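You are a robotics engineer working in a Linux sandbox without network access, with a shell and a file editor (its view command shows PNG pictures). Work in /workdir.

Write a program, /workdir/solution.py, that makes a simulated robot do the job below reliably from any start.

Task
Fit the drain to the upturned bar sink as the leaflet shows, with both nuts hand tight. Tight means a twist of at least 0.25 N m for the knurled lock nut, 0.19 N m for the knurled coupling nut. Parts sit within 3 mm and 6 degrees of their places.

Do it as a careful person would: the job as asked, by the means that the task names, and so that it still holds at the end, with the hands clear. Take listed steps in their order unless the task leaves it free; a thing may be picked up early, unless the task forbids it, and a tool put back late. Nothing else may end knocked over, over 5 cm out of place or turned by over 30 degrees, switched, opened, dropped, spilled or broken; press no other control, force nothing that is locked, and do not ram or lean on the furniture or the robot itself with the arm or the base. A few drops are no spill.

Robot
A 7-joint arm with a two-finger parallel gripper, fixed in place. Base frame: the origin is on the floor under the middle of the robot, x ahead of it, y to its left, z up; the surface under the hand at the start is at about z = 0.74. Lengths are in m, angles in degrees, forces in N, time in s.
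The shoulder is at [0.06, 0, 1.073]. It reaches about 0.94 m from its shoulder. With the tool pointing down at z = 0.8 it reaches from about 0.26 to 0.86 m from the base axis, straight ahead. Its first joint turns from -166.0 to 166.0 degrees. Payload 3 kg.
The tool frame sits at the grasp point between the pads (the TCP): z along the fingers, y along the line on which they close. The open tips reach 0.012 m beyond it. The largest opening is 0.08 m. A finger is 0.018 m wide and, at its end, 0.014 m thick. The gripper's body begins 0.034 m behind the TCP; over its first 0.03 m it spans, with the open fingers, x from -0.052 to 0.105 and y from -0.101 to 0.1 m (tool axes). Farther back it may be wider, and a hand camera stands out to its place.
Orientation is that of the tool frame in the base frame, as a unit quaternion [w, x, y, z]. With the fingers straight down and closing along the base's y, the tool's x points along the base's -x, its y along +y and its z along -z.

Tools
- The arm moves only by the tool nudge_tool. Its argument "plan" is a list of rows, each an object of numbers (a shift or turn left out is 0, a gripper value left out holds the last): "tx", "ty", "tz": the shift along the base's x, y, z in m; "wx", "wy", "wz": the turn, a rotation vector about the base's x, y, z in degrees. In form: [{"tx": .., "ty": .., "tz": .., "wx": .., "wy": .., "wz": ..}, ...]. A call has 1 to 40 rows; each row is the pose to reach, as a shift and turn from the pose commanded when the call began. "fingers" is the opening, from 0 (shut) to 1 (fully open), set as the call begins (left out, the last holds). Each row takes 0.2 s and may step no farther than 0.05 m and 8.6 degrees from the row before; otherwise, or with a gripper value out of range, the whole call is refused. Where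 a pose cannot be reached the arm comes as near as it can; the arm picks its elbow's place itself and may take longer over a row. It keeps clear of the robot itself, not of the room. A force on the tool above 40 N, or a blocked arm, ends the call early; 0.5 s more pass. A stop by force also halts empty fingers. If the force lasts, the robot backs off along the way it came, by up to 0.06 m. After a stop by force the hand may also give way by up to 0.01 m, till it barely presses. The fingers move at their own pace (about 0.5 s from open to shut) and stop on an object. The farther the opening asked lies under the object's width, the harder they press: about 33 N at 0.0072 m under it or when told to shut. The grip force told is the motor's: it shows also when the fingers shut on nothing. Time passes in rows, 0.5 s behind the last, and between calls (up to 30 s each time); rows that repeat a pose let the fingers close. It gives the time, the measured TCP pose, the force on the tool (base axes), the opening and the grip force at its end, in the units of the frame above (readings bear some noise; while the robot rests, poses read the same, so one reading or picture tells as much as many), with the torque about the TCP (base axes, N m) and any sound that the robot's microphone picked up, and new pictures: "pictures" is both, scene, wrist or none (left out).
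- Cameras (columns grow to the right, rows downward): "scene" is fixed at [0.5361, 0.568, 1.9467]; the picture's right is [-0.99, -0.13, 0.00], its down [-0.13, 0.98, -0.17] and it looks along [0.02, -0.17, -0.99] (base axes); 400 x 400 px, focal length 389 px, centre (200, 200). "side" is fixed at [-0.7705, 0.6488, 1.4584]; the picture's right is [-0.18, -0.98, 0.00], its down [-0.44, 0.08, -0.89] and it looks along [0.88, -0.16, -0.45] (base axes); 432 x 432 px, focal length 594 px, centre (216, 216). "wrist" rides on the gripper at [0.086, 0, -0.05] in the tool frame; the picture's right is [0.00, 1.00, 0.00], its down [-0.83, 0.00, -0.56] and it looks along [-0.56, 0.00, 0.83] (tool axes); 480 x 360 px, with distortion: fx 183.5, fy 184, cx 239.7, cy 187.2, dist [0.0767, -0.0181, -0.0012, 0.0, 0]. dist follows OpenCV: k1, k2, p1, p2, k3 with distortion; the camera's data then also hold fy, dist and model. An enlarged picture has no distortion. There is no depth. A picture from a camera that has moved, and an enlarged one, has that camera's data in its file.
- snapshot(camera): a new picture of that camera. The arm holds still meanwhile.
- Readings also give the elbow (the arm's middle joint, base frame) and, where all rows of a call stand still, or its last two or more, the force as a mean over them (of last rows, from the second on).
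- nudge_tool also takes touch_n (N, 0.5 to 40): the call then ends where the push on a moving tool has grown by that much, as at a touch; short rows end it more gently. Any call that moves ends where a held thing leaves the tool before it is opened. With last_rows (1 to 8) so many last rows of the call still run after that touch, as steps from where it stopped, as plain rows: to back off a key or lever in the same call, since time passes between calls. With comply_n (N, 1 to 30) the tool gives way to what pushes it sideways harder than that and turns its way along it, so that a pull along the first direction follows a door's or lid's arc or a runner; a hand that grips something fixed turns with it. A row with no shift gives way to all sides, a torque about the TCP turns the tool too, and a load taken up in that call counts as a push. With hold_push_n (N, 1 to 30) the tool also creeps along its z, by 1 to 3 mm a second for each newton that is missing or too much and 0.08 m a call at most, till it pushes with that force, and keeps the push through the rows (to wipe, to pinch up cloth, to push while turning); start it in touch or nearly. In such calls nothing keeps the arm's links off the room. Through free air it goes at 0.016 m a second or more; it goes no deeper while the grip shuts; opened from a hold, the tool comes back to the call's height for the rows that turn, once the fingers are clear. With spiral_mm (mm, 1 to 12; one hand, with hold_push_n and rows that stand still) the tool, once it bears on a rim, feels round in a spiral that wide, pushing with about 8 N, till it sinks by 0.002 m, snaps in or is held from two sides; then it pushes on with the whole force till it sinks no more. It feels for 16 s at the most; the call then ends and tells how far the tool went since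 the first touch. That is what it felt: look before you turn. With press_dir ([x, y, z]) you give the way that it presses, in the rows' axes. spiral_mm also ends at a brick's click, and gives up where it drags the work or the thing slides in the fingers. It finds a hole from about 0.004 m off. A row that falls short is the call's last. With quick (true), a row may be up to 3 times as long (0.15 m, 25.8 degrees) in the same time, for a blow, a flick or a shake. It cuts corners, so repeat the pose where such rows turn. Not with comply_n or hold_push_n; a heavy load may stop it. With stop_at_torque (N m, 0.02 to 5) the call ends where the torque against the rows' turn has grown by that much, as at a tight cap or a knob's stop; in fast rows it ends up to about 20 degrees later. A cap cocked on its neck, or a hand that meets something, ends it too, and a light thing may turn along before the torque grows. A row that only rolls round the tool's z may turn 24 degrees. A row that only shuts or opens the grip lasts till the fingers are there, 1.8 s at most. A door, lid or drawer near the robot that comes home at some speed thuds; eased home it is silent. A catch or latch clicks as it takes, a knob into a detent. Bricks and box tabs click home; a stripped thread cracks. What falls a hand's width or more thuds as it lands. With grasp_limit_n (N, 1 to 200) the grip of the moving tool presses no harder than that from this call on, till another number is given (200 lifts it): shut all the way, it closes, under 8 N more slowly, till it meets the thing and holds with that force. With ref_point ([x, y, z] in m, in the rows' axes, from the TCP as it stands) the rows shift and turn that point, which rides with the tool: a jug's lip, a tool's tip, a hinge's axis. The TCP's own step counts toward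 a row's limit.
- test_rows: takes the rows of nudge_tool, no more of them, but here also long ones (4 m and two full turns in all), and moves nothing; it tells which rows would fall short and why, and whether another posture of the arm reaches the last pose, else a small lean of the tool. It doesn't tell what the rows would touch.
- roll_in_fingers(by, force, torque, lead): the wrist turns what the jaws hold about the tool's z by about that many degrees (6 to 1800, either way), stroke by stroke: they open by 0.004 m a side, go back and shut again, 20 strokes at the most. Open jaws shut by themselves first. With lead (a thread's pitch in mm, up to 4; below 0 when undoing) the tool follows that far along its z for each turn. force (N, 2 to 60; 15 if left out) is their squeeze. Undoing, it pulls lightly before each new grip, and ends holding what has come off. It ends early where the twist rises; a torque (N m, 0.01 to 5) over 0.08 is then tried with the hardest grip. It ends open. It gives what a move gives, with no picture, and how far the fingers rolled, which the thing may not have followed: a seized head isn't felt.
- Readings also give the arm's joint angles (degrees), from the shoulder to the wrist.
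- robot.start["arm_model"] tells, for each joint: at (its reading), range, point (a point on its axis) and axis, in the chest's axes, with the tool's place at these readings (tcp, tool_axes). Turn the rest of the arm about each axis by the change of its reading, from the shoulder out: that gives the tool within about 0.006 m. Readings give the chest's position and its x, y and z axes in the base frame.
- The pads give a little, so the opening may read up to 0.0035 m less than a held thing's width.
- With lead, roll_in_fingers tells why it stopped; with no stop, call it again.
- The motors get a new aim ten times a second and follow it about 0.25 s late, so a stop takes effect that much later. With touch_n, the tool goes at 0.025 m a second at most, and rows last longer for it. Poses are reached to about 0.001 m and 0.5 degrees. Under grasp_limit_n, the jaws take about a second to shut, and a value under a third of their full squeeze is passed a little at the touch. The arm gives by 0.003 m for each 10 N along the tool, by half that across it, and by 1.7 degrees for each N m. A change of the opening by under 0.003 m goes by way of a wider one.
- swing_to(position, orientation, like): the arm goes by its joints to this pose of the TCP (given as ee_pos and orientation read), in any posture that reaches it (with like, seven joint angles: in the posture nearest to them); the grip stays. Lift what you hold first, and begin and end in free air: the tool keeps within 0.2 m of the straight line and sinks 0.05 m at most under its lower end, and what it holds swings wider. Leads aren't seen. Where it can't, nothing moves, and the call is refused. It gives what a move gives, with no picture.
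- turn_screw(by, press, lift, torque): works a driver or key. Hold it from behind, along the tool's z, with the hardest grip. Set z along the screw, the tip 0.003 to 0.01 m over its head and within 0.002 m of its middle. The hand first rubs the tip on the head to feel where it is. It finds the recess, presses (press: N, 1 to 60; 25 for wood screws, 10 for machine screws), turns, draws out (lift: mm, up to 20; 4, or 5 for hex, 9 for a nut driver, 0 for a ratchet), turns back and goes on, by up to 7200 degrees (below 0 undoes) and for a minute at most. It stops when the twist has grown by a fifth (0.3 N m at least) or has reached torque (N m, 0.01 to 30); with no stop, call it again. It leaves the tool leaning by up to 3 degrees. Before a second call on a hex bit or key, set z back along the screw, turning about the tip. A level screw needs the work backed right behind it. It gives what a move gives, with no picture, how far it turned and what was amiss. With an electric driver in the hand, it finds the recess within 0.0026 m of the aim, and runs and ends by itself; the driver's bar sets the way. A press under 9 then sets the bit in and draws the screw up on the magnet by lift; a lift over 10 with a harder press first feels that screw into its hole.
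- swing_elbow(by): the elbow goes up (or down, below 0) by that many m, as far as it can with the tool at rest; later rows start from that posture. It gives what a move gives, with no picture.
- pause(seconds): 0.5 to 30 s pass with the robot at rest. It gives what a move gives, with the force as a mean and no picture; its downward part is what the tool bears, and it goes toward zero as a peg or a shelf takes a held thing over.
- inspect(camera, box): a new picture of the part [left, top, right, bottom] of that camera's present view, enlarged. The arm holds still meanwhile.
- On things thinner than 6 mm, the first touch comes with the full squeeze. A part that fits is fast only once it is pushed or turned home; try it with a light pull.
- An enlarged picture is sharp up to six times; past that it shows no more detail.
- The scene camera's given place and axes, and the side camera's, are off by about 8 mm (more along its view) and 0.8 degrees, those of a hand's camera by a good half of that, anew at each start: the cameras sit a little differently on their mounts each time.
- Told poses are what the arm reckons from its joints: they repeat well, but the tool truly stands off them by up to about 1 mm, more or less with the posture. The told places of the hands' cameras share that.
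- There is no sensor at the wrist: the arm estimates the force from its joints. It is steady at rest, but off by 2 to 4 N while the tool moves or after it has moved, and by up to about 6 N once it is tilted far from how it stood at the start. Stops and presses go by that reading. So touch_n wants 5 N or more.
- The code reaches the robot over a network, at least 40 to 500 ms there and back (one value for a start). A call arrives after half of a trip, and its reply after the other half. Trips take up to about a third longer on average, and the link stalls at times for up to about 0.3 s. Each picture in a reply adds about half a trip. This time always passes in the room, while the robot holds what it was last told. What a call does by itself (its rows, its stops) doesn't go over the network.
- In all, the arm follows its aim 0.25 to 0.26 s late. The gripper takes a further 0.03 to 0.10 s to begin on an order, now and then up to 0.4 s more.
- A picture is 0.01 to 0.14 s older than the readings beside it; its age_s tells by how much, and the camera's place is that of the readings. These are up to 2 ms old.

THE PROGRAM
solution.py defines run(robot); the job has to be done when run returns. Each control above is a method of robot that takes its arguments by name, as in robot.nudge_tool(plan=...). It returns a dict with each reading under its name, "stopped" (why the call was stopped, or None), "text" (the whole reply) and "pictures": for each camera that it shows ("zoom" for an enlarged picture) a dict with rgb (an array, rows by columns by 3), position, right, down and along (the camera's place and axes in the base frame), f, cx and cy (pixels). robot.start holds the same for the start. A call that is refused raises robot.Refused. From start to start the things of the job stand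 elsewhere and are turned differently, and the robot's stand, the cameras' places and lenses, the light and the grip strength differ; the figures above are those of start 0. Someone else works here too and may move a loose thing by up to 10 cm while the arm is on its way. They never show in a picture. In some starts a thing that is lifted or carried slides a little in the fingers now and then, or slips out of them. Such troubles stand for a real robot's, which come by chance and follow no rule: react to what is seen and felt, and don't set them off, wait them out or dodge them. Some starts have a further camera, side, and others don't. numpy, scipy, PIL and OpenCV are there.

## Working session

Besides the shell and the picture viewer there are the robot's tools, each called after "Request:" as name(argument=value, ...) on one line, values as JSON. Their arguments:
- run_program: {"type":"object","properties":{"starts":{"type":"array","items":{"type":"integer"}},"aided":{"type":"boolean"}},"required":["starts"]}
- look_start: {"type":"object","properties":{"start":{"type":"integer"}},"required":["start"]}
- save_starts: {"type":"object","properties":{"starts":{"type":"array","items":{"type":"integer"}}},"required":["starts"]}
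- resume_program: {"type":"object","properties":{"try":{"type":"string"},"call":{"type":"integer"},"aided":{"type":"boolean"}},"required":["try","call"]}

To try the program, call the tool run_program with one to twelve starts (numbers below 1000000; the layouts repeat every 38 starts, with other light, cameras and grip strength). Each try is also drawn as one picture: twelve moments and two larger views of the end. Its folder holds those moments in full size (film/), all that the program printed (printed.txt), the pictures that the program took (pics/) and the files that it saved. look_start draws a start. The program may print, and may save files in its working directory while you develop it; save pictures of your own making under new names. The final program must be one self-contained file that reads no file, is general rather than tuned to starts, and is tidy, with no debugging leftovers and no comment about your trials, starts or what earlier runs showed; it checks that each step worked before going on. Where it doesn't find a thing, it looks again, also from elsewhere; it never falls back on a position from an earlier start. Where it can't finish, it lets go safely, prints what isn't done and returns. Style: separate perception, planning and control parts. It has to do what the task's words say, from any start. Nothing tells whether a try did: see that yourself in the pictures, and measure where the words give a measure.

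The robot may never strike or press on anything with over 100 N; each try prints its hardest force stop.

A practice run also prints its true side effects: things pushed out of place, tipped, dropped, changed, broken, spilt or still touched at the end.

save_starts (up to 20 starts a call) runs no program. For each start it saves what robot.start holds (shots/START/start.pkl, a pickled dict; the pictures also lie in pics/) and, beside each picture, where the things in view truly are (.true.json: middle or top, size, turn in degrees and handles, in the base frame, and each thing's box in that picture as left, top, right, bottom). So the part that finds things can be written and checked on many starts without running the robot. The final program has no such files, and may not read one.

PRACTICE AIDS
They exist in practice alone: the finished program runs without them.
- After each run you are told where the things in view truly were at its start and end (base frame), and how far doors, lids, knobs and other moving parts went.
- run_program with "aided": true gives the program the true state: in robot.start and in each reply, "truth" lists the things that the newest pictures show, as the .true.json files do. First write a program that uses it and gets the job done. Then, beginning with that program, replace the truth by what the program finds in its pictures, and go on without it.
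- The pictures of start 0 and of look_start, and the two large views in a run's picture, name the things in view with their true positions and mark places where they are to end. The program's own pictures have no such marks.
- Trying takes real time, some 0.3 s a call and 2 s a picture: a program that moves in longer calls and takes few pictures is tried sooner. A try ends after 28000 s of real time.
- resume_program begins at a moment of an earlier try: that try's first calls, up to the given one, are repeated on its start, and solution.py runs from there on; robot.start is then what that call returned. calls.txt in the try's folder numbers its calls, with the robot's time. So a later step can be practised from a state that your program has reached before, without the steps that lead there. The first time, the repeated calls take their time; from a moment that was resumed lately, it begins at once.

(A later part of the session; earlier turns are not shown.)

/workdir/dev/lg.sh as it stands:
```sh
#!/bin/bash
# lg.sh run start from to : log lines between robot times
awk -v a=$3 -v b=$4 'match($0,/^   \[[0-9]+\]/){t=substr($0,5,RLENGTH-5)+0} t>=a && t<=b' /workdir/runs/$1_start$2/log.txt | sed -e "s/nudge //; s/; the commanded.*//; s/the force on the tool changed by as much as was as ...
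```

Request:
run_program(starts=[101,112,113,114,115,116,117,118,119,120,121,122])

```text
start 101: the program ran to its end; ended at 967 s after 502 calls; force stops 0; side effects: none; picture: runs/052_start101/film.png
truly, at the start (base frame, m): rubber gasket middle [0.202, 0.583, 0.759], turned -45.0 degrees; fibre friction ring middle [0.138, 0.675, 0.758], turned -45.0 degrees; pressure ring middle [0.319, 0.675, 0.753], turned -25.0 degrees; flanged washer middle [0.657, 0.162, 0.758], turned -118.0 degrees; chrome tailpiece middle [0.571, 0.202, 0.794], turned 174.0 degrees; knurled lock nut middle [0.122, 0.53, 0.755], turned -64.0 degrees; knurled coupling nut middle [0.665, 0.408, 0.757], turned 173.0 degrees; bar sink middle [0.428, 0.456, 0.828], turned -45.0 degrees; drain job board middle [0.421, 0.449, 0.749], turned -45.0 degrees
truly, at the end (base frame, m): rubber gasket middle [0.426, 0.457, 0.861], turned -70.0 degrees; fibre friction ring middle [0.426, 0.456, 0.863], turned -66.0 degrees; pressure ring middle [0.426, 0.456, 0.869], turned -48.0 degrees; flanged washer middle [0.427, 0.456, 0.908], turned -67.0 degrees; chrome tailpiece middle [0.427, 0.456, 0.954], turned -157.0 degrees; knurled lock nut middle [0.426, 0.456, 0.88], turned -115.0 degrees; knurled coupling nut middle [0.426, 0.456, 0.907], turned 24.0 degrees; bar sink middle [0.426, 0.456, 0.828], turned -46.0 degrees; drain job board middle [0.42, 0.449, 0.749], turned -45.0 degrees
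[107] The rubber gasket is in its place.
[159] The fibre friction ring is in its place.
[206] The pressure ring is in its place.
[253] The knurled lock nut is in its place.
[466] The knurled lock nut is tight: it took 0.76 N m.
[539] The flanged washer is in its place.
[591] The chrome tailpiece is in its place.
[643] The knurled coupling nut is in its place.
[964] The knurled coupling nut is tight: it took 0.50 N m.

start 112: the program ran to its end; ended at 1006 s after 512 calls; force stops 0; side effects: none; picture: runs/052_start112/film.png
truly, at the start (base frame, m): rubber gasket middle [0.272, 0.513, 0.759], turned -45.0 degrees; fibre friction ring middle [0.209, 0.605, 0.758], turned -45.0 degrees; pressure ring middle [0.411, 0.663, 0.753], turned 49.0 degrees; flanged washer middle [0.799, 0.273, 0.758], turned -152.0 degrees; chrome tailpiece middle [0.61, 0.108, 0.794], turned 55.0 degrees; knurled lock nut middle [0.283, 0.72, 0.755], turned -108.0 degrees; knurled coupling nut middle [0.702, 0.291, 0.757], turned 49.0 degrees; bar sink middle [0.499, 0.385, 0.828], turned -45.0 degrees; drain job board middle [0.491, 0.378, 0.749], turned -45.0 degrees
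truly, at the end (base frame, m): rubber gasket middle [0.496, 0.384, 0.861], turned -88.0 degrees; fibre friction ring middle [0.495, 0.385, 0.863], turned -70.0 degrees; pressure ring middle [0.495, 0.384, 0.869], turned 21.0 degrees; flanged washer middle [0.495, 0.385, 0.908], turned -133.0 degrees; chrome tailpiece middle [0.496, 0.385, 0.954], turned 83.0 degrees; knurled lock nut middle [0.495, 0.384, 0.88], turned -169.0 degrees; knurled coupling nut middle [0.495, 0.384, 0.907], turned -159.0 degrees; bar sink middle [0.495, 0.384, 0.828], turned -48.0 degrees; drain job board middle [0.491, 0.378, 0.749], turned -45.0 degrees
[141] The rubber gasket is in its place.
[192] The fibre friction ring is in its place.
[241] The pressure ring is in its place.
[290] The knurled lock nut is in its place.
[520] The knurled lock nut is tight: it took 0.74 N m.
[578] The flanged washer is in its place.
[624] The chrome tailpiece is in its place.
[678] The knurled coupling nut is in its place.
[1002] The knurled coupling nut is tight: it took 0.93 N m.

start 113: the program ran to its end; ended at 1121 s after 537 calls; force stops 0; side effects: none; picture: runs/052_start113/film.png
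truly, at the start (base frame, m): rubber gasket middle [0.202, 0.513, 0.759], turned -45.0 degrees; fibre friction ring middle [0.138, 0.605, 0.758], turned -45.0 degrees; pressure ring middle [0.165, 0.694, 0.753], turned 123.0 degrees; flanged washer middle [0.548, 0.209, 0.758], turned 122.0 degrees; chrome tailpiece middle [0.622, 0.296, 0.794], turned -130.0 degrees; knurled lock nut middle [0.347, 0.684, 0.755], turned 88.0 degrees; knurled coupling nut middle [0.646, 0.034, 0.757], turned 111.0 degrees
truly, at the end (base frame, m): rubber gasket middle [0.426, 0.385, 0.861], turned -74.0 degrees; fibre friction ring middle [0.425, 0.384, 0.863], turned -71.0 degrees; pressure ring middle [0.425, 0.384, 0.869], turned 84.0 degrees; flanged washer middle [0.426, 0.385, 0.908], turned 99.0 degrees; chrome tailpiece middle [0.426, 0.384, 0.954], turned -83.0 degrees; knurled lock nut middle [0.425, 0.384, 0.88], turned 48.0 degrees; knurled coupling nut middle [0.425, 0.384, 0.907], turned -60.0 degrees; bar sink middle [0.425, 0.384, 0.828], turned -47.0 degrees; drain job board middle [0.42, 0.378, 0.749], turned -45.0 degrees
[142] The rubber gasket is in its place.
[198] The fibre friction ring is in its place.
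[251] The pressure ring is in its place.
[298] The knurled lock nut is in its place.
[514] The knurled lock nut is tight: it took 0.74 N m.
[572] The flanged washer is in its place.
[619] The chrome tailpiece is in its place.
[637] The knurled coupling nut: it is not where it seemed to be.
[679] The knurled coupling nut: it slipped out of the fingers.
[787] The knurled coupling nut is in its place.
[1118] The knurled coupling nut is tight: it took 1.07 N m.

start 114: the program ran to its end; ended at 1037 s after 565 calls; force stops 0; side effects: none; picture: runs/052_start114/film.png
truly, at the start (base frame, m): rubber gasket middle [0.237, 0.619, 0.759], turned -45.0 degrees; fibre friction ring middle [0.173, 0.711, 0.758], turned -45.0 degrees; pressure ring middle [0.354, 0.645, 0.753], turned -140.0 degrees; flanged washer middle [0.612, 0.3, 0.758], turned -147.0 degrees; chrome tailpiece middle [0.523, 0.303, 0.794], turned -41.0 degrees; knurled lock nut middle [0.317, 0.772, 0.755], turned -99.0 degrees; knurled coupling nut middle [0.768, 0.354, 0.757], turned -105.0 degrees; bar sink middle [0.463, 0.491, 0.828], turned -45.0 degrees
truly, at the end (base frame, m): rubber gasket middle [0.462, 0.492, 0.861], turned -67.0 degrees; fibre friction ring middle [0.462, 0.491, 0.863], turned -64.0 degrees; pressure ring middle [0.463, 0.491, 0.869], turned 126.0 degrees; flanged washer middle [0.462, 0.491, 0.908], turned -125.0 degrees; chrome tailpiece middle [0.462, 0.491, 0.954], turned -38.0 degrees; knurled lock nut middle [0.462, 0.492, 0.88], turned -133.0 degrees; knurled coupling nut middle [0.462, 0.492, 0.907], turned 98.0 degrees; bar sink middle [0.462, 0.492, 0.828], turned -47.0 degrees; drain job board middle [0.456, 0.484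, 0.749], turned -45.0 degrees
[120] The rubber gasket is in its place.
[169] The fibre friction ring is in its place.
[197] The pressure ring: it slipped out of the fingers.
[233] The pressure ring: it is not where it seemed to be.
[308] The pressure ring is in its place.
[333] The knurled lock nut: it slipped out of the fingers.
[391] The knurled lock nut is in its place.
[608] The knurled lock nut is tight: it took 0.64 N m.
[656] The flanged washer is in its place.
[697] The chrome tailpiece is in its place.
[745] The knurled coupling nut is in its place.
[1034] The knurled coupling nut is tight: it took 0.72 N m.

start 115: the program ran to its end; ended at 1004 s after 489 calls; force stops 0; side effects: none; picture: runs/052_start115/film.png
truly, at the start (base frame, m): rubber gasket middle [0.237, 0.689, 0.759], turned -45.0 degrees; fibre friction ring middle [0.173, 0.781, 0.758], turned -45.0 degrees; pressure ring middle [0.429, 0.803, 0.753], turned 38.0 degrees; flanged washer middle [0.585, 0.426, 0.758], turned 103.0 degrees; chrome tailpiece middle [0.531, 0.37, 0.794], turned -149.0 degrees; knurled lock nut middle [0.086, 0.805, 0.755], turned 41.0 degrees; knurled coupling nut middle [0.672, 0.361, 0.757], turned -164.0 degrees; bar sink middle [0.463, 0.562, 0.828], turned -45.0 degrees
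truly, at the end (base frame, m): rubber gasket middle [0.46, 0.563, 0.861], turned -74.0 degrees; fibre friction ring middle [0.46, 0.562, 0.863], turned -74.0 degrees; pressure ring middle [0.461, 0.562, 0.869], turned 44.0 degrees; flanged washer middle [0.461, 0.562, 0.908], turned 117.0 degrees; chrome tailpiece middle [0.46, 0.562, 0.954], turned -150.0 degrees; knurled lock nut middle [0.46, 0.562, 0.88], turned -35.0 degrees; knurled coupling nut middle [0.46, 0.562, 0.907], turned 38.0 degrees; bar sink middle [0.46, 0.562, 0.828], turned -49.0 degrees; drain job board middle [0.456, 0.555, 0.749], turned -45.0 degrees
[107] The rubber gasket is in its place.
[160] The fibre friction ring is in its place.
[247] The pressure ring is in its place.
[295] The knurled lock nut is in its place.
[513] The knurled lock nut is tight: it took 0.91 N m.
[581] The flanged washer is in its place.
[627] The chrome tailpiece is in its place.
[680] The knurled coupling nut is in its place.
[1001] The knurled coupling nut is tight: it took 0.90 N m.

start 116: the program ran to its end; ended at 879 s after 475 calls; force stops 0; side effects: none; picture: runs/052_start116/film.png
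truly, at the start (base frame, m): rubber gasket middle [0.237, 0.619, 0.759], turned -45.0 degrees; fibre friction ring middle [0.173, 0.711, 0.758], turned -45.0 degrees; pressure ring middle [0.344, 0.661, 0.753], turned 138.0 degrees; flanged washer middle [0.769, 0.231, 0.758], turned 88.0 degrees; chrome tailpiece middle [0.621, 0.148, 0.794], turned 93.0 degrees; knurled lock nut middle [0.294, 0.791, 0.755], turned -71.0 degrees; knurled coupling nut middle [0.682, 0.442, 0.757], turned -70.0 degrees; bar sink middle [0.463, 0.491, 0.828], turned -45.0 degrees; drain job board middle [0.456, 0.484, 0.749], turned -45.0 degrees
truly, at the end (base frame, m): rubber gasket middle [0.462, 0.492, 0.861], turned -68.0 degrees; fibre friction ring middle [0.461, 0.492, 0.863], turned -65.0 degrees; pressure ring middle [0.462, 0.492, 0.869], turned -139.0 degrees; flanged washer middle [0.462, 0.492, 0.908], turned 119.0 degrees; chrome tailpiece middle [0.462, 0.491, 0.954], turned 128.0 degrees; knurled lock nut middle [0.462, 0.492, 0.88], turned -111.0 degrees; knurled coupling nut middle [0.462, 0.492, 0.907], turned 153.0 degrees; bar sink middle [0.462, 0.492, 0.828], turned -47.0 degrees; drain job board middle [0.456, 0.484, 0.749], turned -45.0 degrees; drain leaflet middle [0.84, 0.536, 0.873], turned -50.0 degrees
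[100] The rubber gasket is in its place.
[150] The fibre friction ring is in its place.
[194] The pressure ring is in its place.
[239] The knurled lock nut is in its place.
[441] The knurled lock nut is tight: it took 0.60 N m.
[490] The flanged washer is in its place.
[533] The chrome tailpiece is in its place.
[579] The knurled coupling nut is in its place.
[876] The knurled coupling nut is tight: it took 0.82 N m.

start 117: the program ran to its end; ended at 1083 s after 528 calls; force stops 1, the hardest at 40 N; side effects: none; picture: runs/052_start117/film.png
truly, at the start (base frame, m): rubber gasket middle [0.166, 0.477, 0.759], turned -45.0 degrees; fibre friction ring middle [0.103, 0.569, 0.758], turned -45.0 degrees; pressure ring middle [0.274, 0.682, 0.753], turned -134.0 degrees; flanged washer middle [0.67, 0.251, 0.758], turned -10.0 degrees; chrome tailpiece middle [0.534, 0.042, 0.794], turned -160.0 degrees; knurled lock nut middle [0.252, 0.53, 0.755], turned -125.0 degrees; knurled coupling nut middle [0.657, 0.115, 0.757], turned 90.0 degrees
truly, at the end (base frame, m): rubber gasket middle [0.392, 0.35, 0.861], turned -76.0 degrees; fibre friction ring middle [0.392, 0.349, 0.863], turned -58.0 degrees; pressure ring middle [0.392, 0.349, 0.869], turned -165.0 degrees; chrome tailpiece middle [0.392, 0.349, 0.954], turned -110.0 degrees; knurled lock nut middle [0.392, 0.35, 0.88], turned 176.0 degrees; knurled coupling nut middle [0.392, 0.35, 0.907], turned -62.0 degrees; bar sink middle [0.392, 0.35, 0.828], turned -46.0 degrees; drain job board middle [0.385, 0.343, 0.749], turned -45.0 degrees
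[115] The rubber gasket is in its place.
[169] The fibre friction ring is in its place.
[218] The pressure ring is in its place.
[262] The knurled lock nut is in its place.
[486] The knurled lock nut is tight: it took 0.71 N m.
[512] The flanged washer: it is not where it seemed to be.
[574] The flanged washer is in its place.
[606] The chrome tailpiece: it slipped out of the fingers.
[710] The chrome tailpiece is in its place.
[764] The knurled coupling nut is in its place.
[1080] The knurled coupling nut is tight: it took 0.82 N m.

start 118: the program ran to its end; ended at 895 s after 483 calls; force stops 0; side effects: none; picture: runs/052_start118/film.png
truly, at the start (base frame, m): rubber gasket middle [0.237, 0.548, 0.759], turned -45.0 degrees; fibre friction ring middle [0.173, 0.64, 0.758], turned -45.0 degrees; pressure ring middle [0.237, 0.739, 0.753], turned -37.0 degrees; flanged washer middle [0.716, 0.189, 0.758], turned -96.0 degrees; chrome tailpiece middle [0.671, 0.317, 0.794], turned 90.0 degrees; knurled lock nut middle [0.181, 0.492, 0.755], turned -130.0 degrees; knurled coupling nut middle [0.68, 0.126, 0.757], turned -16.0 degrees
truly, at the end (base frame, m): rubber gasket middle [0.461, 0.419, 0.861], turned -70.0 degrees; fibre friction ring middle [0.461, 0.419, 0.863], turned -67.0 degrees; pressure ring middle [0.46, 0.419, 0.869], turned -86.0 degrees; flanged washer middle [0.461, 0.42, 0.908], turned -68.0 degrees; chrome tailpiece middle [0.462, 0.42, 0.954], turned 108.0 degrees; knurled lock nut middle [0.461, 0.42, 0.88], turned -178.0 degrees; knurled coupling nut middle [0.461, 0.42, 0.907], turned -162.0 degrees; bar sink middle [0.461, 0.42, 0.828], turned -46.0 degrees; drain job board middle [0.456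, 0.414, 0.749], turned -45.0 degrees; drain leaflet middle [0.834, 0.476, 0.873], turned -52.0 degrees
[103] The rubber gasket is in its place.
[153] The fibre friction ring is in its place.
[200] The pressure ring is in its place.
[244] The knurled lock nut is in its place.
[446] The knurled lock nut is tight: it took 0.47 N m.
[499] The flanged washer is in its place.
[539] The chrome tailpiece is in its place.
[589] The knurled coupling nut is in its place.
[892] The knurled coupling nut is tight: it took 0.75 N m.

start 119: the program ran to its end; ended at 879 s after 478 calls; force stops 0; side effects: none; picture: runs/052_start119/film.png
truly, at the start (base frame, m): rubber gasket middle [0.202, 0.654, 0.759], turned -45.0 degrees; fibre friction ring middle [0.138, 0.746, 0.758], turned -45.0 degrees; pressure ring middle [0.244, 0.726, 0.753], turned 140.0 degrees; flanged washer middle [0.494, 0.248, 0.758], turned -80.0 degrees; chrome tailpiece middle [0.69, 0.362, 0.794], turned 24.0 degrees; knurled lock nut middle [0.376, 0.813, 0.754], turned 19.0 degrees; knurled coupling nut middle [0.552, 0.363, 0.757], turned 1.0 degrees
truly, at the end (base frame, m): rubber gasket middle [0.424, 0.521, 0.861], turned -66.0 degrees; fibre friction ring middle [0.424, 0.521, 0.863], turned -62.0 degrees; pressure ring middle [0.424, 0.521, 0.869], turned 119.0 degrees; flanged washer middle [0.424, 0.522, 0.908], turned -56.0 degrees; chrome tailpiece middle [0.425, 0.522, 0.954], turned 49.0 degrees; knurled lock nut middle [0.424, 0.521, 0.88], turned -162.0 degrees; knurled coupling nut middle [0.424, 0.521, 0.907], turned -160.0 degrees; bar sink middle [0.424, 0.521, 0.828], turned -46.0 degrees; drain job board middle [0.42, 0.519, 0.749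], turned -45.0 degrees
[97] The rubber gasket is in its place.
[143] The fibre friction ring is in its place.
[187] The pressure ring is in its place.
[233] The knurled lock nut is in its place.
[431] The knurled lock nut is tight: it took 0.78 N m.
[485] The flanged washer is in its place.
[525] The chrome tailpiece is in its place.
[540] The knurled coupling nut: it is not where it seemed to be.
[593] The knurled coupling nut is in its place.
[877] The knurled coupling nut is tight: it took 0.77 N m.

start 120: the program ran to its end; ended at 994 s after 501 calls; force stops 0; side effects: none; picture: runs/052_start120/film.png
truly, at the start (base frame, m): rubber gasket middle [0.272, 0.513, 0.759], turned -45.0 degrees; fibre friction ring middle [0.209, 0.605, 0.758], turned -45.0 degrees; pressure ring middle [0.355, 0.728, 0.753], turned 35.0 degrees; flanged washer middle [0.665, 0.088, 0.758], turned -95.0 degrees; chrome tailpiece middle [0.684, 0.272, 0.794], turned 114.0 degrees; knurled lock nut middle [0.414, 0.605, 0.755], turned -99.0 degrees; knurled coupling nut middle [0.74, 0.208, 0.757], turned -61.0 degrees; bar sink middle [0.499, 0.385, 0.828], turned -45.0 degrees
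truly, at the end (base frame, m): rubber gasket middle [0.495, 0.384, 0.861], turned -71.0 degrees; fibre friction ring middle [0.495, 0.384, 0.863], turned -69.0 degrees; pressure ring middle [0.495, 0.384, 0.869], turned 3.0 degrees; flanged washer middle [0.496, 0.384, 0.908], turned -63.0 degrees; chrome tailpiece middle [0.496, 0.384, 0.954], turned 161.0 degrees; knurled lock nut middle [0.496, 0.384, 0.88], turned -135.0 degrees; knurled coupling nut middle [0.496, 0.384, 0.907], turned 143.0 degrees; bar sink middle [0.496, 0.384, 0.828], turned -46.0 degrees; drain job board middle [0.491, 0.378, 0.749], turned -45.0 degrees
[114] The rubber gasket is in its place.
[169] The fibre friction ring is in its place.
[220] The pressure ring is in its place.
[266] The knurled lock nut is in its place.
[484] The knurled lock nut is tight: it took 0.77 N m.
[567] The flanged washer is in its place.
[612] The chrome tailpiece is in its place.
[665] The knurled coupling nut is in its place.
[990] The knurled coupling nut is tight: it took 0.75 N m.

start 121: the program ran to its end; ended at 985 s after 482 calls; force stops 0; side effects: none; picture: runs/052_start121/film.png
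truly, at the start (base frame, m): rubber gasket middle [0.131, 0.583, 0.759], turned -45.0 degrees; fibre friction ring middle [0.067, 0.675, 0.758], turned -45.0 degrees; pressure ring middle [0.146, 0.812, 0.753], turned 92.0 degrees; flanged washer middle [0.634, 0.159, 0.758], turned 95.0 degrees; chrome tailpiece middle [0.619, 0.413, 0.794], turned 33.0 degrees; knurled lock nut middle [0.257, 0.778, 0.755], turned 137.0 degrees; knurled coupling nut middle [0.491, 0.136, 0.757], turned 162.0 degrees; bar sink middle [0.357, 0.456, 0.828], turned -45.0 degrees; drain job board middle [0.35, 0.449, 0.749], turned -45.0 degrees
truly, at the end (base frame, m): rubber gasket middle [0.354, 0.453, 0.861], turned -69.0 degrees; fibre friction ring middle [0.355, 0.453, 0.863], turned -52.0 degrees; pressure ring middle [0.353, 0.453, 0.869], turned 44.0 degrees; flanged washer middle [0.354, 0.453, 0.908], turned 136.0 degrees; chrome tailpiece middle [0.355, 0.453, 0.954], turned 52.0 degrees; knurled lock nut middle [0.354, 0.453, 0.88], turned 99.0 degrees; knurled coupling nut middle [0.354, 0.453, 0.907], turned 20.0 degrees; bar sink middle [0.354, 0.453, 0.828], turned -47.0 degrees; drain job board middle [0.35, 0.449, 0.749], turned -45.0 degrees
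[108] The rubber gasket is in its place.
[162] The fibre friction ring is in its place.
[213] The pressure ring is in its place.
[262] The knurled lock nut is in its place.
[480] The knurled lock nut is tight: it took 0.70 N m.
[536] The flanged washer is in its place.
[581] The chrome tailpiece is in its place.
[652] The knurled coupling nut is in its place.
[982] The knurled coupling nut is tight: it took 0.78 N m.

start 122: the program ran to its end; ended at 967 s after 497 calls; force stops 0; side effects: none; picture: runs/052_start122/film.png
truly, at the start (base frame, m): rubber gasket middle [0.131, 0.513, 0.759], turned -45.0 degrees; fibre friction ring middle [0.067, 0.605, 0.758], turned -45.0 degrees; pressure ring middle [0.183, 0.709, 0.753], turned -39.0 degrees; flanged washer middle [0.447, 0.202, 0.758], turned 111.0 degrees; chrome tailpiece middle [0.641, 0.3, 0.794], turned 169.0 degrees; knurled lock nut middle [0.309, 0.654, 0.755], turned -6.0 degrees; knurled coupling nut middle [0.499, 0.253, 0.757], turned 26.0 degrees; bar sink middle [0.357, 0.385, 0.828], turned -45.0 degrees
truly, at the end (base frame, m): rubber gasket middle [0.356, 0.384, 0.861], turned -82.0 degrees; fibre friction ring middle [0.356, 0.385, 0.863], turned -58.0 degrees; pressure ring middle [0.357, 0.385, 0.869], turned -74.0 degrees; flanged washer middle [0.356, 0.385, 0.908], turned 90.0 degrees; chrome tailpiece middle [0.356, 0.385, 0.954], turned -167.0 degrees; knurled lock nut middle [0.356, 0.385, 0.88], turned -41.0 degrees; knurled coupling nut middle [0.356, 0.385, 0.907], turned 167.0 degrees; bar sink middle [0.356, 0.385, 0.828], turned -49.0 degrees; drain job board middle [0.35, 0.378, 0.749], turned -45.0 degrees
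[115] The rubber gasket is in its place.
[168] The fibre friction ring is in its place.
[218] The pressure ring is in its place.
[263] The knurled lock nut is in its place.
[475] The knurled lock nut is tight: it took 0.55 N m.
[560] The flanged washer is in its place.
[603] The chrome tailpiece is in its place.
[656] The knurled coupling nut is in its place.
[965] The knurled coupling nut is tight: it took 0.67 N m.
```

```bash
cd /workdir && grep -n "stopped\|>>>" runs/052_start117/log.txt | grep -v "as much as was asked" | cut -c1-260 | head -30; bash dev/lg.sh 052 117 540 720 200 | grep -v "spot " | cut -c1-210 | head -130
```

```text
56:   [92] nudge n23 {'touch_n': 6} p[142.1 470.  769.6] F[-1.3 -1.5  0.7] Mz0.02 g10.8/0.1 j3 0 stopped in row 22: the force on the tool passed its limit at 40 N (the readings are from a
77:>>> The rubber gasket is in its place.
113:>>> The fibre friction ring is in its place.
146:>>> The pressure ring is in its place.
177:>>> The knurled lock nut is in its place.
271:>>> The knurled lock nut is tight: it took 0.71 N m.
293:>>> The flanged washer: it is not where it seemed to be.
345:>>> The flanged washer is in its place.
365:   [606] nudge n20  p[ 521.1  124.7 1008.4] F[0.3 1.2 2.6] Mz0.12 g0.0/29.0 j3 -13 heard: thud | stopped in row 10: the held thing left the tool; the commanded pose is now the measured on
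366:>>> The chrome tailpiece: it slipped out of the fingers.
418:>>> The chrome tailpiece is in its place.
453:>>> The knurled coupling nut is in its place.
616:>>> The knurled coupling nut is tight: it took 0.82 N m.
   [543] n20 {touch_n: 10} p[600.1 224.5 803. ] F[-1.3 -0.5  2.4] Mz0.1 g79.9/0.0
  #79 confirm 0.2s scale 5.1: flanged washer fit 0.80 col 1.00 p[599.4 224.8 759.6] tilt 0.1
  grasp 0.9s polar [584.5  22.6 774.1  45.    0.    0. ] open 42 body 22
   [546] n3 {touch_n: 10} p[600.1 224.5 803.1] F[-1.8 -0.1  1.4] Mz0.06 g79.9/0.1
   [548] n3 {fingers: 0.52} p[600.1 224.6 803.1] F[-1.7 -0.5  0.7] Mz0.08 g41.9/0.1
   [551] n7 {touch_n: 6} p[599.4 224.4 774.6] F[-2.4 -2.3  2.2] Mz0.07 g41.9/0.1
   [554] n8 {fingers: 0.0, N: 15.0} p[599.2 224.3 774.8] F[-1.6 -1.3  2.5] Mz0.05 g26.3/13.0
   [556] n6 {touch_n: 15} p[599.7 224.4 803.5] F[ 0.  -1.3  1.4] Mz0.02 g26.3/12.2
  placing 0.1s polar [30.   0.3 -0.3]
   [560] n18  p[393.5 348.4 943.3] F[1.1 0.9 4.1] Mz0.08 g26.3/12.9
  #80 check_hold 0.5s scale 6.1: flanged washer fit 0.72 col 1.00 p[393.9 348.8 928.7] tilt 0.4
  check_hold 1.8s held [-0.4 -0.4 14.6] [ -0.8   0.2 -57.3]
  #81 check_sink 0.1s scale 3.1: bar sink fit 0.61 col 1.00 p[393.6 349.8 907.7] tilt 0.0
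  #82 check_sink 0.2s scale 3.1: bar sink fit 0.61 col 1.00 p[393.6 349.7 907.7] tilt 0.0
   [563] n3  p[394.5 348.9 938.4] F[ 0.3  0.6 -0.3] Mz0.04 g26.3/13.4
   [565] n3  p[392.8 349.2 937.2] F[1.  0.1 2.4] Mz0.08 g26.3/13.0
   [566] n3  p[392.9 349.1 937.2] F[-1.2  0.6  0.8] Mz0.01 g26.3/12.7
   [569] n8 {touch_n: 6} p[393.1 349.3 923.9] F[-0.3 -1.6  4.4] Mz0.18 g26.3/12.8 j3 -1 stopped in row 8: TOUCH
  lower 8.4s True foot -7.4
   [570] n3 {fingers: 0.479} p[393.1 349.3 923.9] F[-0.5 -1.5  4.6] Mz0.17 g38.3/0.0
   [572] n3  p[392.9 349.2 938.5] F[0.5 0.8 1.3] Mz-0.07 g38.3/0.2
   [573] n3  p[393.7 350.  953.2] F[-0.2 -0.1  2.4] Mz0.11 g38.3/0.1
   [574] n3 {fingers: 1.0} p[393.7 350.  953.1] F[1.1 0.1 2.4] Mz0.12 g79.9/0.1
  #83 check_sink 0.2s scale 3.0: bar sink fit 0.46 col 1.00 p[393.8 349.9 907.7] tilt 0.0
  #84 check_sink 0.2s scale 3.0: bar sink fit 0.46 col 1.00 p[393.8 349.9 907.7] tilt 0.0
  #85 look_at_seat 0.2s scale 6.7: flanged washer fit 0.84 col 1.00 p[393.4 349.7 909.5] tilt 0.1
>>> The flanged washer is in its place.
   [580] n16  p[513.9  39.3 939.7] F[ 0.1 -1.1  2.8] Mz0.12 g79.9/0.1
  #86 confirm 0.1s scale 3.7: chrome tailpiece fit 0.66 col 1.00 p[535.   41.8 795. ] tilt 0.3
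  #87 confirm 0.2s scale 4.1: wooden holder fit 0.47 col 1.00 p[517.2 135.  746. ] tilt 0.1
  #88 confirm 0.7s scale 3.3: knurled coupling nut fit 0.65 col 1.00 p[659.9 115.9 756.5] tilt 0.7
  #89 confirm 0.6s scale 4.1: wooden holder fit 0.46 col 1.00 p[517.2 135.  746. ] tilt 0.1
  scan 14.0s SCAN n holder 0.47; ling nut 0.65; ailpiece 0.66
  grasp 1.7s polar [477.   5. 818.  30.   0.   0.] open 46 body 12
   [588] n9  p[535.   41.6 873.7] F[0.4 0.7 1.6] Mz0.08 g79.9/0.1
  #90 confirm 0.1s scale 3.2: chrome tailpiece fit 0.68 col 1.00 p[535.   41.9 794.8] tilt 0.2
  grasp 1.0s polar [476.9   5.1 817.8  30.    0.    0. ] open 46 body 12
   [591] n3  p[535.   41.6 873.8] F[-0.2  0.4  1.3] Mz0.1 g79.9/0.1
   [594] n3 {fingers: 0.573} p[535.   41.6 873.8] F[-0.1 -0.6  1.4] Mz0.12 g47.0/0.1
   [598] n13 {touch_n: 6} p[535.1  41.8 818. ] F[ 0.1 -1.2  2.8] Mz0.1 g46.1/0.1
   [601] n8 {fingers: 0.0, N: 25.0} p[535.   42.  818.1] F[-0.2 -1.2  2. ] Mz0.12 g31.7/22.1
   [604] n12 {touch_n: 15} p[534.5  42.  873.7] F[-0.7 -1.9  2.2] Mz0.01 g31.7/22.2
  placing 0.0s polar [30.  -0.1  0.2]
   [606] n20  p[ 521.1  124.7 1008.4] F[0.3 1.2 2.6] Mz0.12 g0.0/29.0 j3 -13 heard: thud | stopped in row 10: the held thing left the tool
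>>> The chrome tailpiece: it slipped out of the fingers.
   [608] n3 {fingers: 0.075} p[ 522.2  121.6 1008.6] F[-1.2  0.2  2.7] Mz-0.07 g5.9/0.1
   [611] n7 {touch_n: 20} p[ 521.6  121.3 1048.8] F[ 0.1 -0.5  1.1] Mz0.03 g5.9/0.2
   [614] n9  p[513.6 122.2 909.8] F[ 0.3 -0.2  2.7] Mz0.18 g5.9/0.1
   [615] n3 {fingers: 1.0} p[513.6 122.2 909.9] F[-0.4 -0.4  2.8] Mz0.17 g79.6/0.0
   [620] n17  p[523.7 116.5 909.4] F[-2.2 -0.7  1.6] Mz0.07 g79.6/0.1
  #[91, 92] STUDY 8.4s at [521.2 124.4 749.9] scale 1.3 chrome tailpiece fit 0.15 col 1.00 p[491.2 148.  777.7] tilt 103.9
   [633] n18  p[ 514.1  101.5 1049.5] F[-0.9 -0.7  3.1] Mz0.01 g79.6/0.0
  #93 NOV 137 [542.9  51.8 749.9]
   [638] n16  p[ 394.5  303.8 1104.7] F[-0.2  0.1  2.4] Mz0.09 g79.6/0.1
  #94 NOV 
   [642] n15  p[ 147.4  471.7 1049.6] F[-1.  -0.4  0.6] Mz-0.01 g79.6/0.0
   [643] swing n0 {by: 0.2} p[ 147.5  471.6 1049.6] F[-0.8 -0.5  0.6] Mz-0.01 g79.6/0.0 j3 27 out of reach, approached as far as the arm can: row 1
  #95 NOV 
   [650] n25  p[534.7  50.9 910.2] F[ 1.3 -0.2  1.4] Mz0.14 g79.6/0.0
   [654] n17  p[543.5  43.9 909.8] F[-0.5 -0.9  1.1] Mz0.06 g79.6/0.0
  #[96, 97] STUDY 12.3s at [542.9  51.8 749.9] scale 1.3 chrome tailpiece fit 0.37 col 1.00 p[526.8  49.  795.3] tilt 0.3
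   [668] n17  p[505.7  47.3 940.2] F[0.9 1.  0.9] Mz0.14 g79.6/0.1
  #98 confirm 0.3s scale 3.2: knurled coupling nut fit 0.65 col 1.00 p[660.2 115.9 756.4] tilt 0.8
  #99 confirm 0.2s scale 4.0: wooden holder fit 0.45 col 1.00 p[517.5 134.7 746.2] tilt 0.3
  #100 confirm 0.2s scale 3.6: chrome tailpiece fit 0.50 col 1.00 p[529.7  49.6 790.8] tilt 1.5
  scan 15.1s SCAN n holder 0.45; ailpiece 0.50; ling nut 0.65
  grasp 1.1s polar [469.5   6.  818.3  30.    0.    0. ] open 46 body 12
   [676] n9  p[526.6  49.2 874.3] F[-0.5 -0.4  2.4] Mz0.04 g79.6/0.0
  #101 confirm 0.2s scale 3.2: chrome tailpiece fit 0.68 col 1.00 p[527.   49.2 795.1] tilt 0.2
  grasp 1.0s polar [469.7   6.  818.1  30.    0.    0. ] open 46 body 12
   [678] n3  p[526.7  49.2 874.3] F[-0.7 -0.9  2.9] Mz0.05 g79.6/0.1
   [681] n3 {fingers: 0.573} p[526.7  49.2 874.4] F[-0.2 -0.1  3. ] Mz0.07 g45.5/0.2
   [684] n13 {touch_n: 6} p[527.   49.7 818.3] F[-0.7 -1.8  2. ] Mz0.04 g45.5/0.1
   [687] n8 {fingers: 0.0, N: 25.0} p[526.9  49.9 818.3] F[-1.1  0.1  1.9] Mz0.04 g31.7/21.7
   [690] n12 {touch_n: 15} p[526.7  49.4 874.3] F[-0.7 -0.5  0.4] Mz0.04 g31.7/21.9
  placing 0.0s polar [30.1 -0.   0.4]
   [695] n20  p[393.  350.8 997.2] F[-0.7 -0.3  0.8] Mz0.15 g31.7/21.7
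  #102 check_hold 0.6s scale 2.9: chrome tailpiece fit 0.66 col 1.00 p[393.4 350.4 974.2] tilt 0.2
  check_hold 1.7s held [ 0.1 -0.6 23. ] [  0.5   0.1 -57.3]
  #103 check_sink 0.1s scale 2.8: bar sink fit 0.65 col 1.00 p[394.  349.9 908.1] tilt 0.0
  #104 check_sink 0.2s scale 2.8: bar sink fit 0.65 col 1.00 p[394.  349.9 908.1] tilt 0.0
   [698] n3  p[393.2 350.9 991.8] F[ 0.  -0.2  0.8] Mz0.06 g31.7/22.8
   [700] n3  p[393.7 350.  992.4] F[-1.  -0.3 -0.3] Mz0.1 g31.7/22.1
   [701] n3  p[393.6 349.9 992.4] F[-2.  -0.4  1. ] Mz-0.02 g31.7/22.8
   [704] n8 {touch_n: 6} p[393.8 350.4 978.4] F[-1.9 -0.1  2.1] Mz0.14 g31.7/22.0 j3 16 stopped in row 8: TOUCH
  lower 9.7s True foot 2.3
   [705] n3 {fingers: 0.546} p[393.8 350.4 978.4] F[-2.2  0.5  2.5] Mz0.15 g43.6/0.0
   [707] n3  p[393.6 349.9 993.6] F[-0.8  0.7  1.4] Mz-0.08 g43.6/0.0
   [708] n4  p[ 393.5  350.4 1034.8] F[-0.2  0.2  2.3] Mz0.05 g43.6/0.0
   [710] n3 {fingers: 1.0} p[ 393.8  350.1 1034.7] F[-0.1 -1.7  2. ] Mz0.13 g79.6/0.2
  #105 check_sink 0.1s scale 2.6: bar sink fit 0.61 col 1.00 p[393.9 350.3 907.9] tilt 0.0
  #106 check_sink 0.2s scale 2.6: bar sink fit 0.61 col 1.00 p[393.9 350.3 907.9] tilt 0.0
  #107 look_at_seat 0.1s scale 3.8: chrome tailpiece fit 0.67 col 1.00 p[394.  349.5 955.3] tilt 0.1
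>>> The chrome tailpiece is in its place.
   [716] n19  p[639.1 111.5 940.6] F[0.3 0.1 2.1] Mz0.06 g79.6/0.1
  #108 confirm 0.2s scale 4.8: wooden holder fit 0.71 col 1.00 p[511.8 132.8 745.8] tilt 0.3
  #109 confirm 0.3s scale 4.2: knurled coupling nut fit 0.77 col 1.00 p[657.8 115.5 757.8] tilt 1.2
  scan 7.6s SCAN n holder 0.71; ling nut 0.77
  grasp 0.9s polar [609.   10.9 764.8  30.    0.    0. ] open 62 body 33
```

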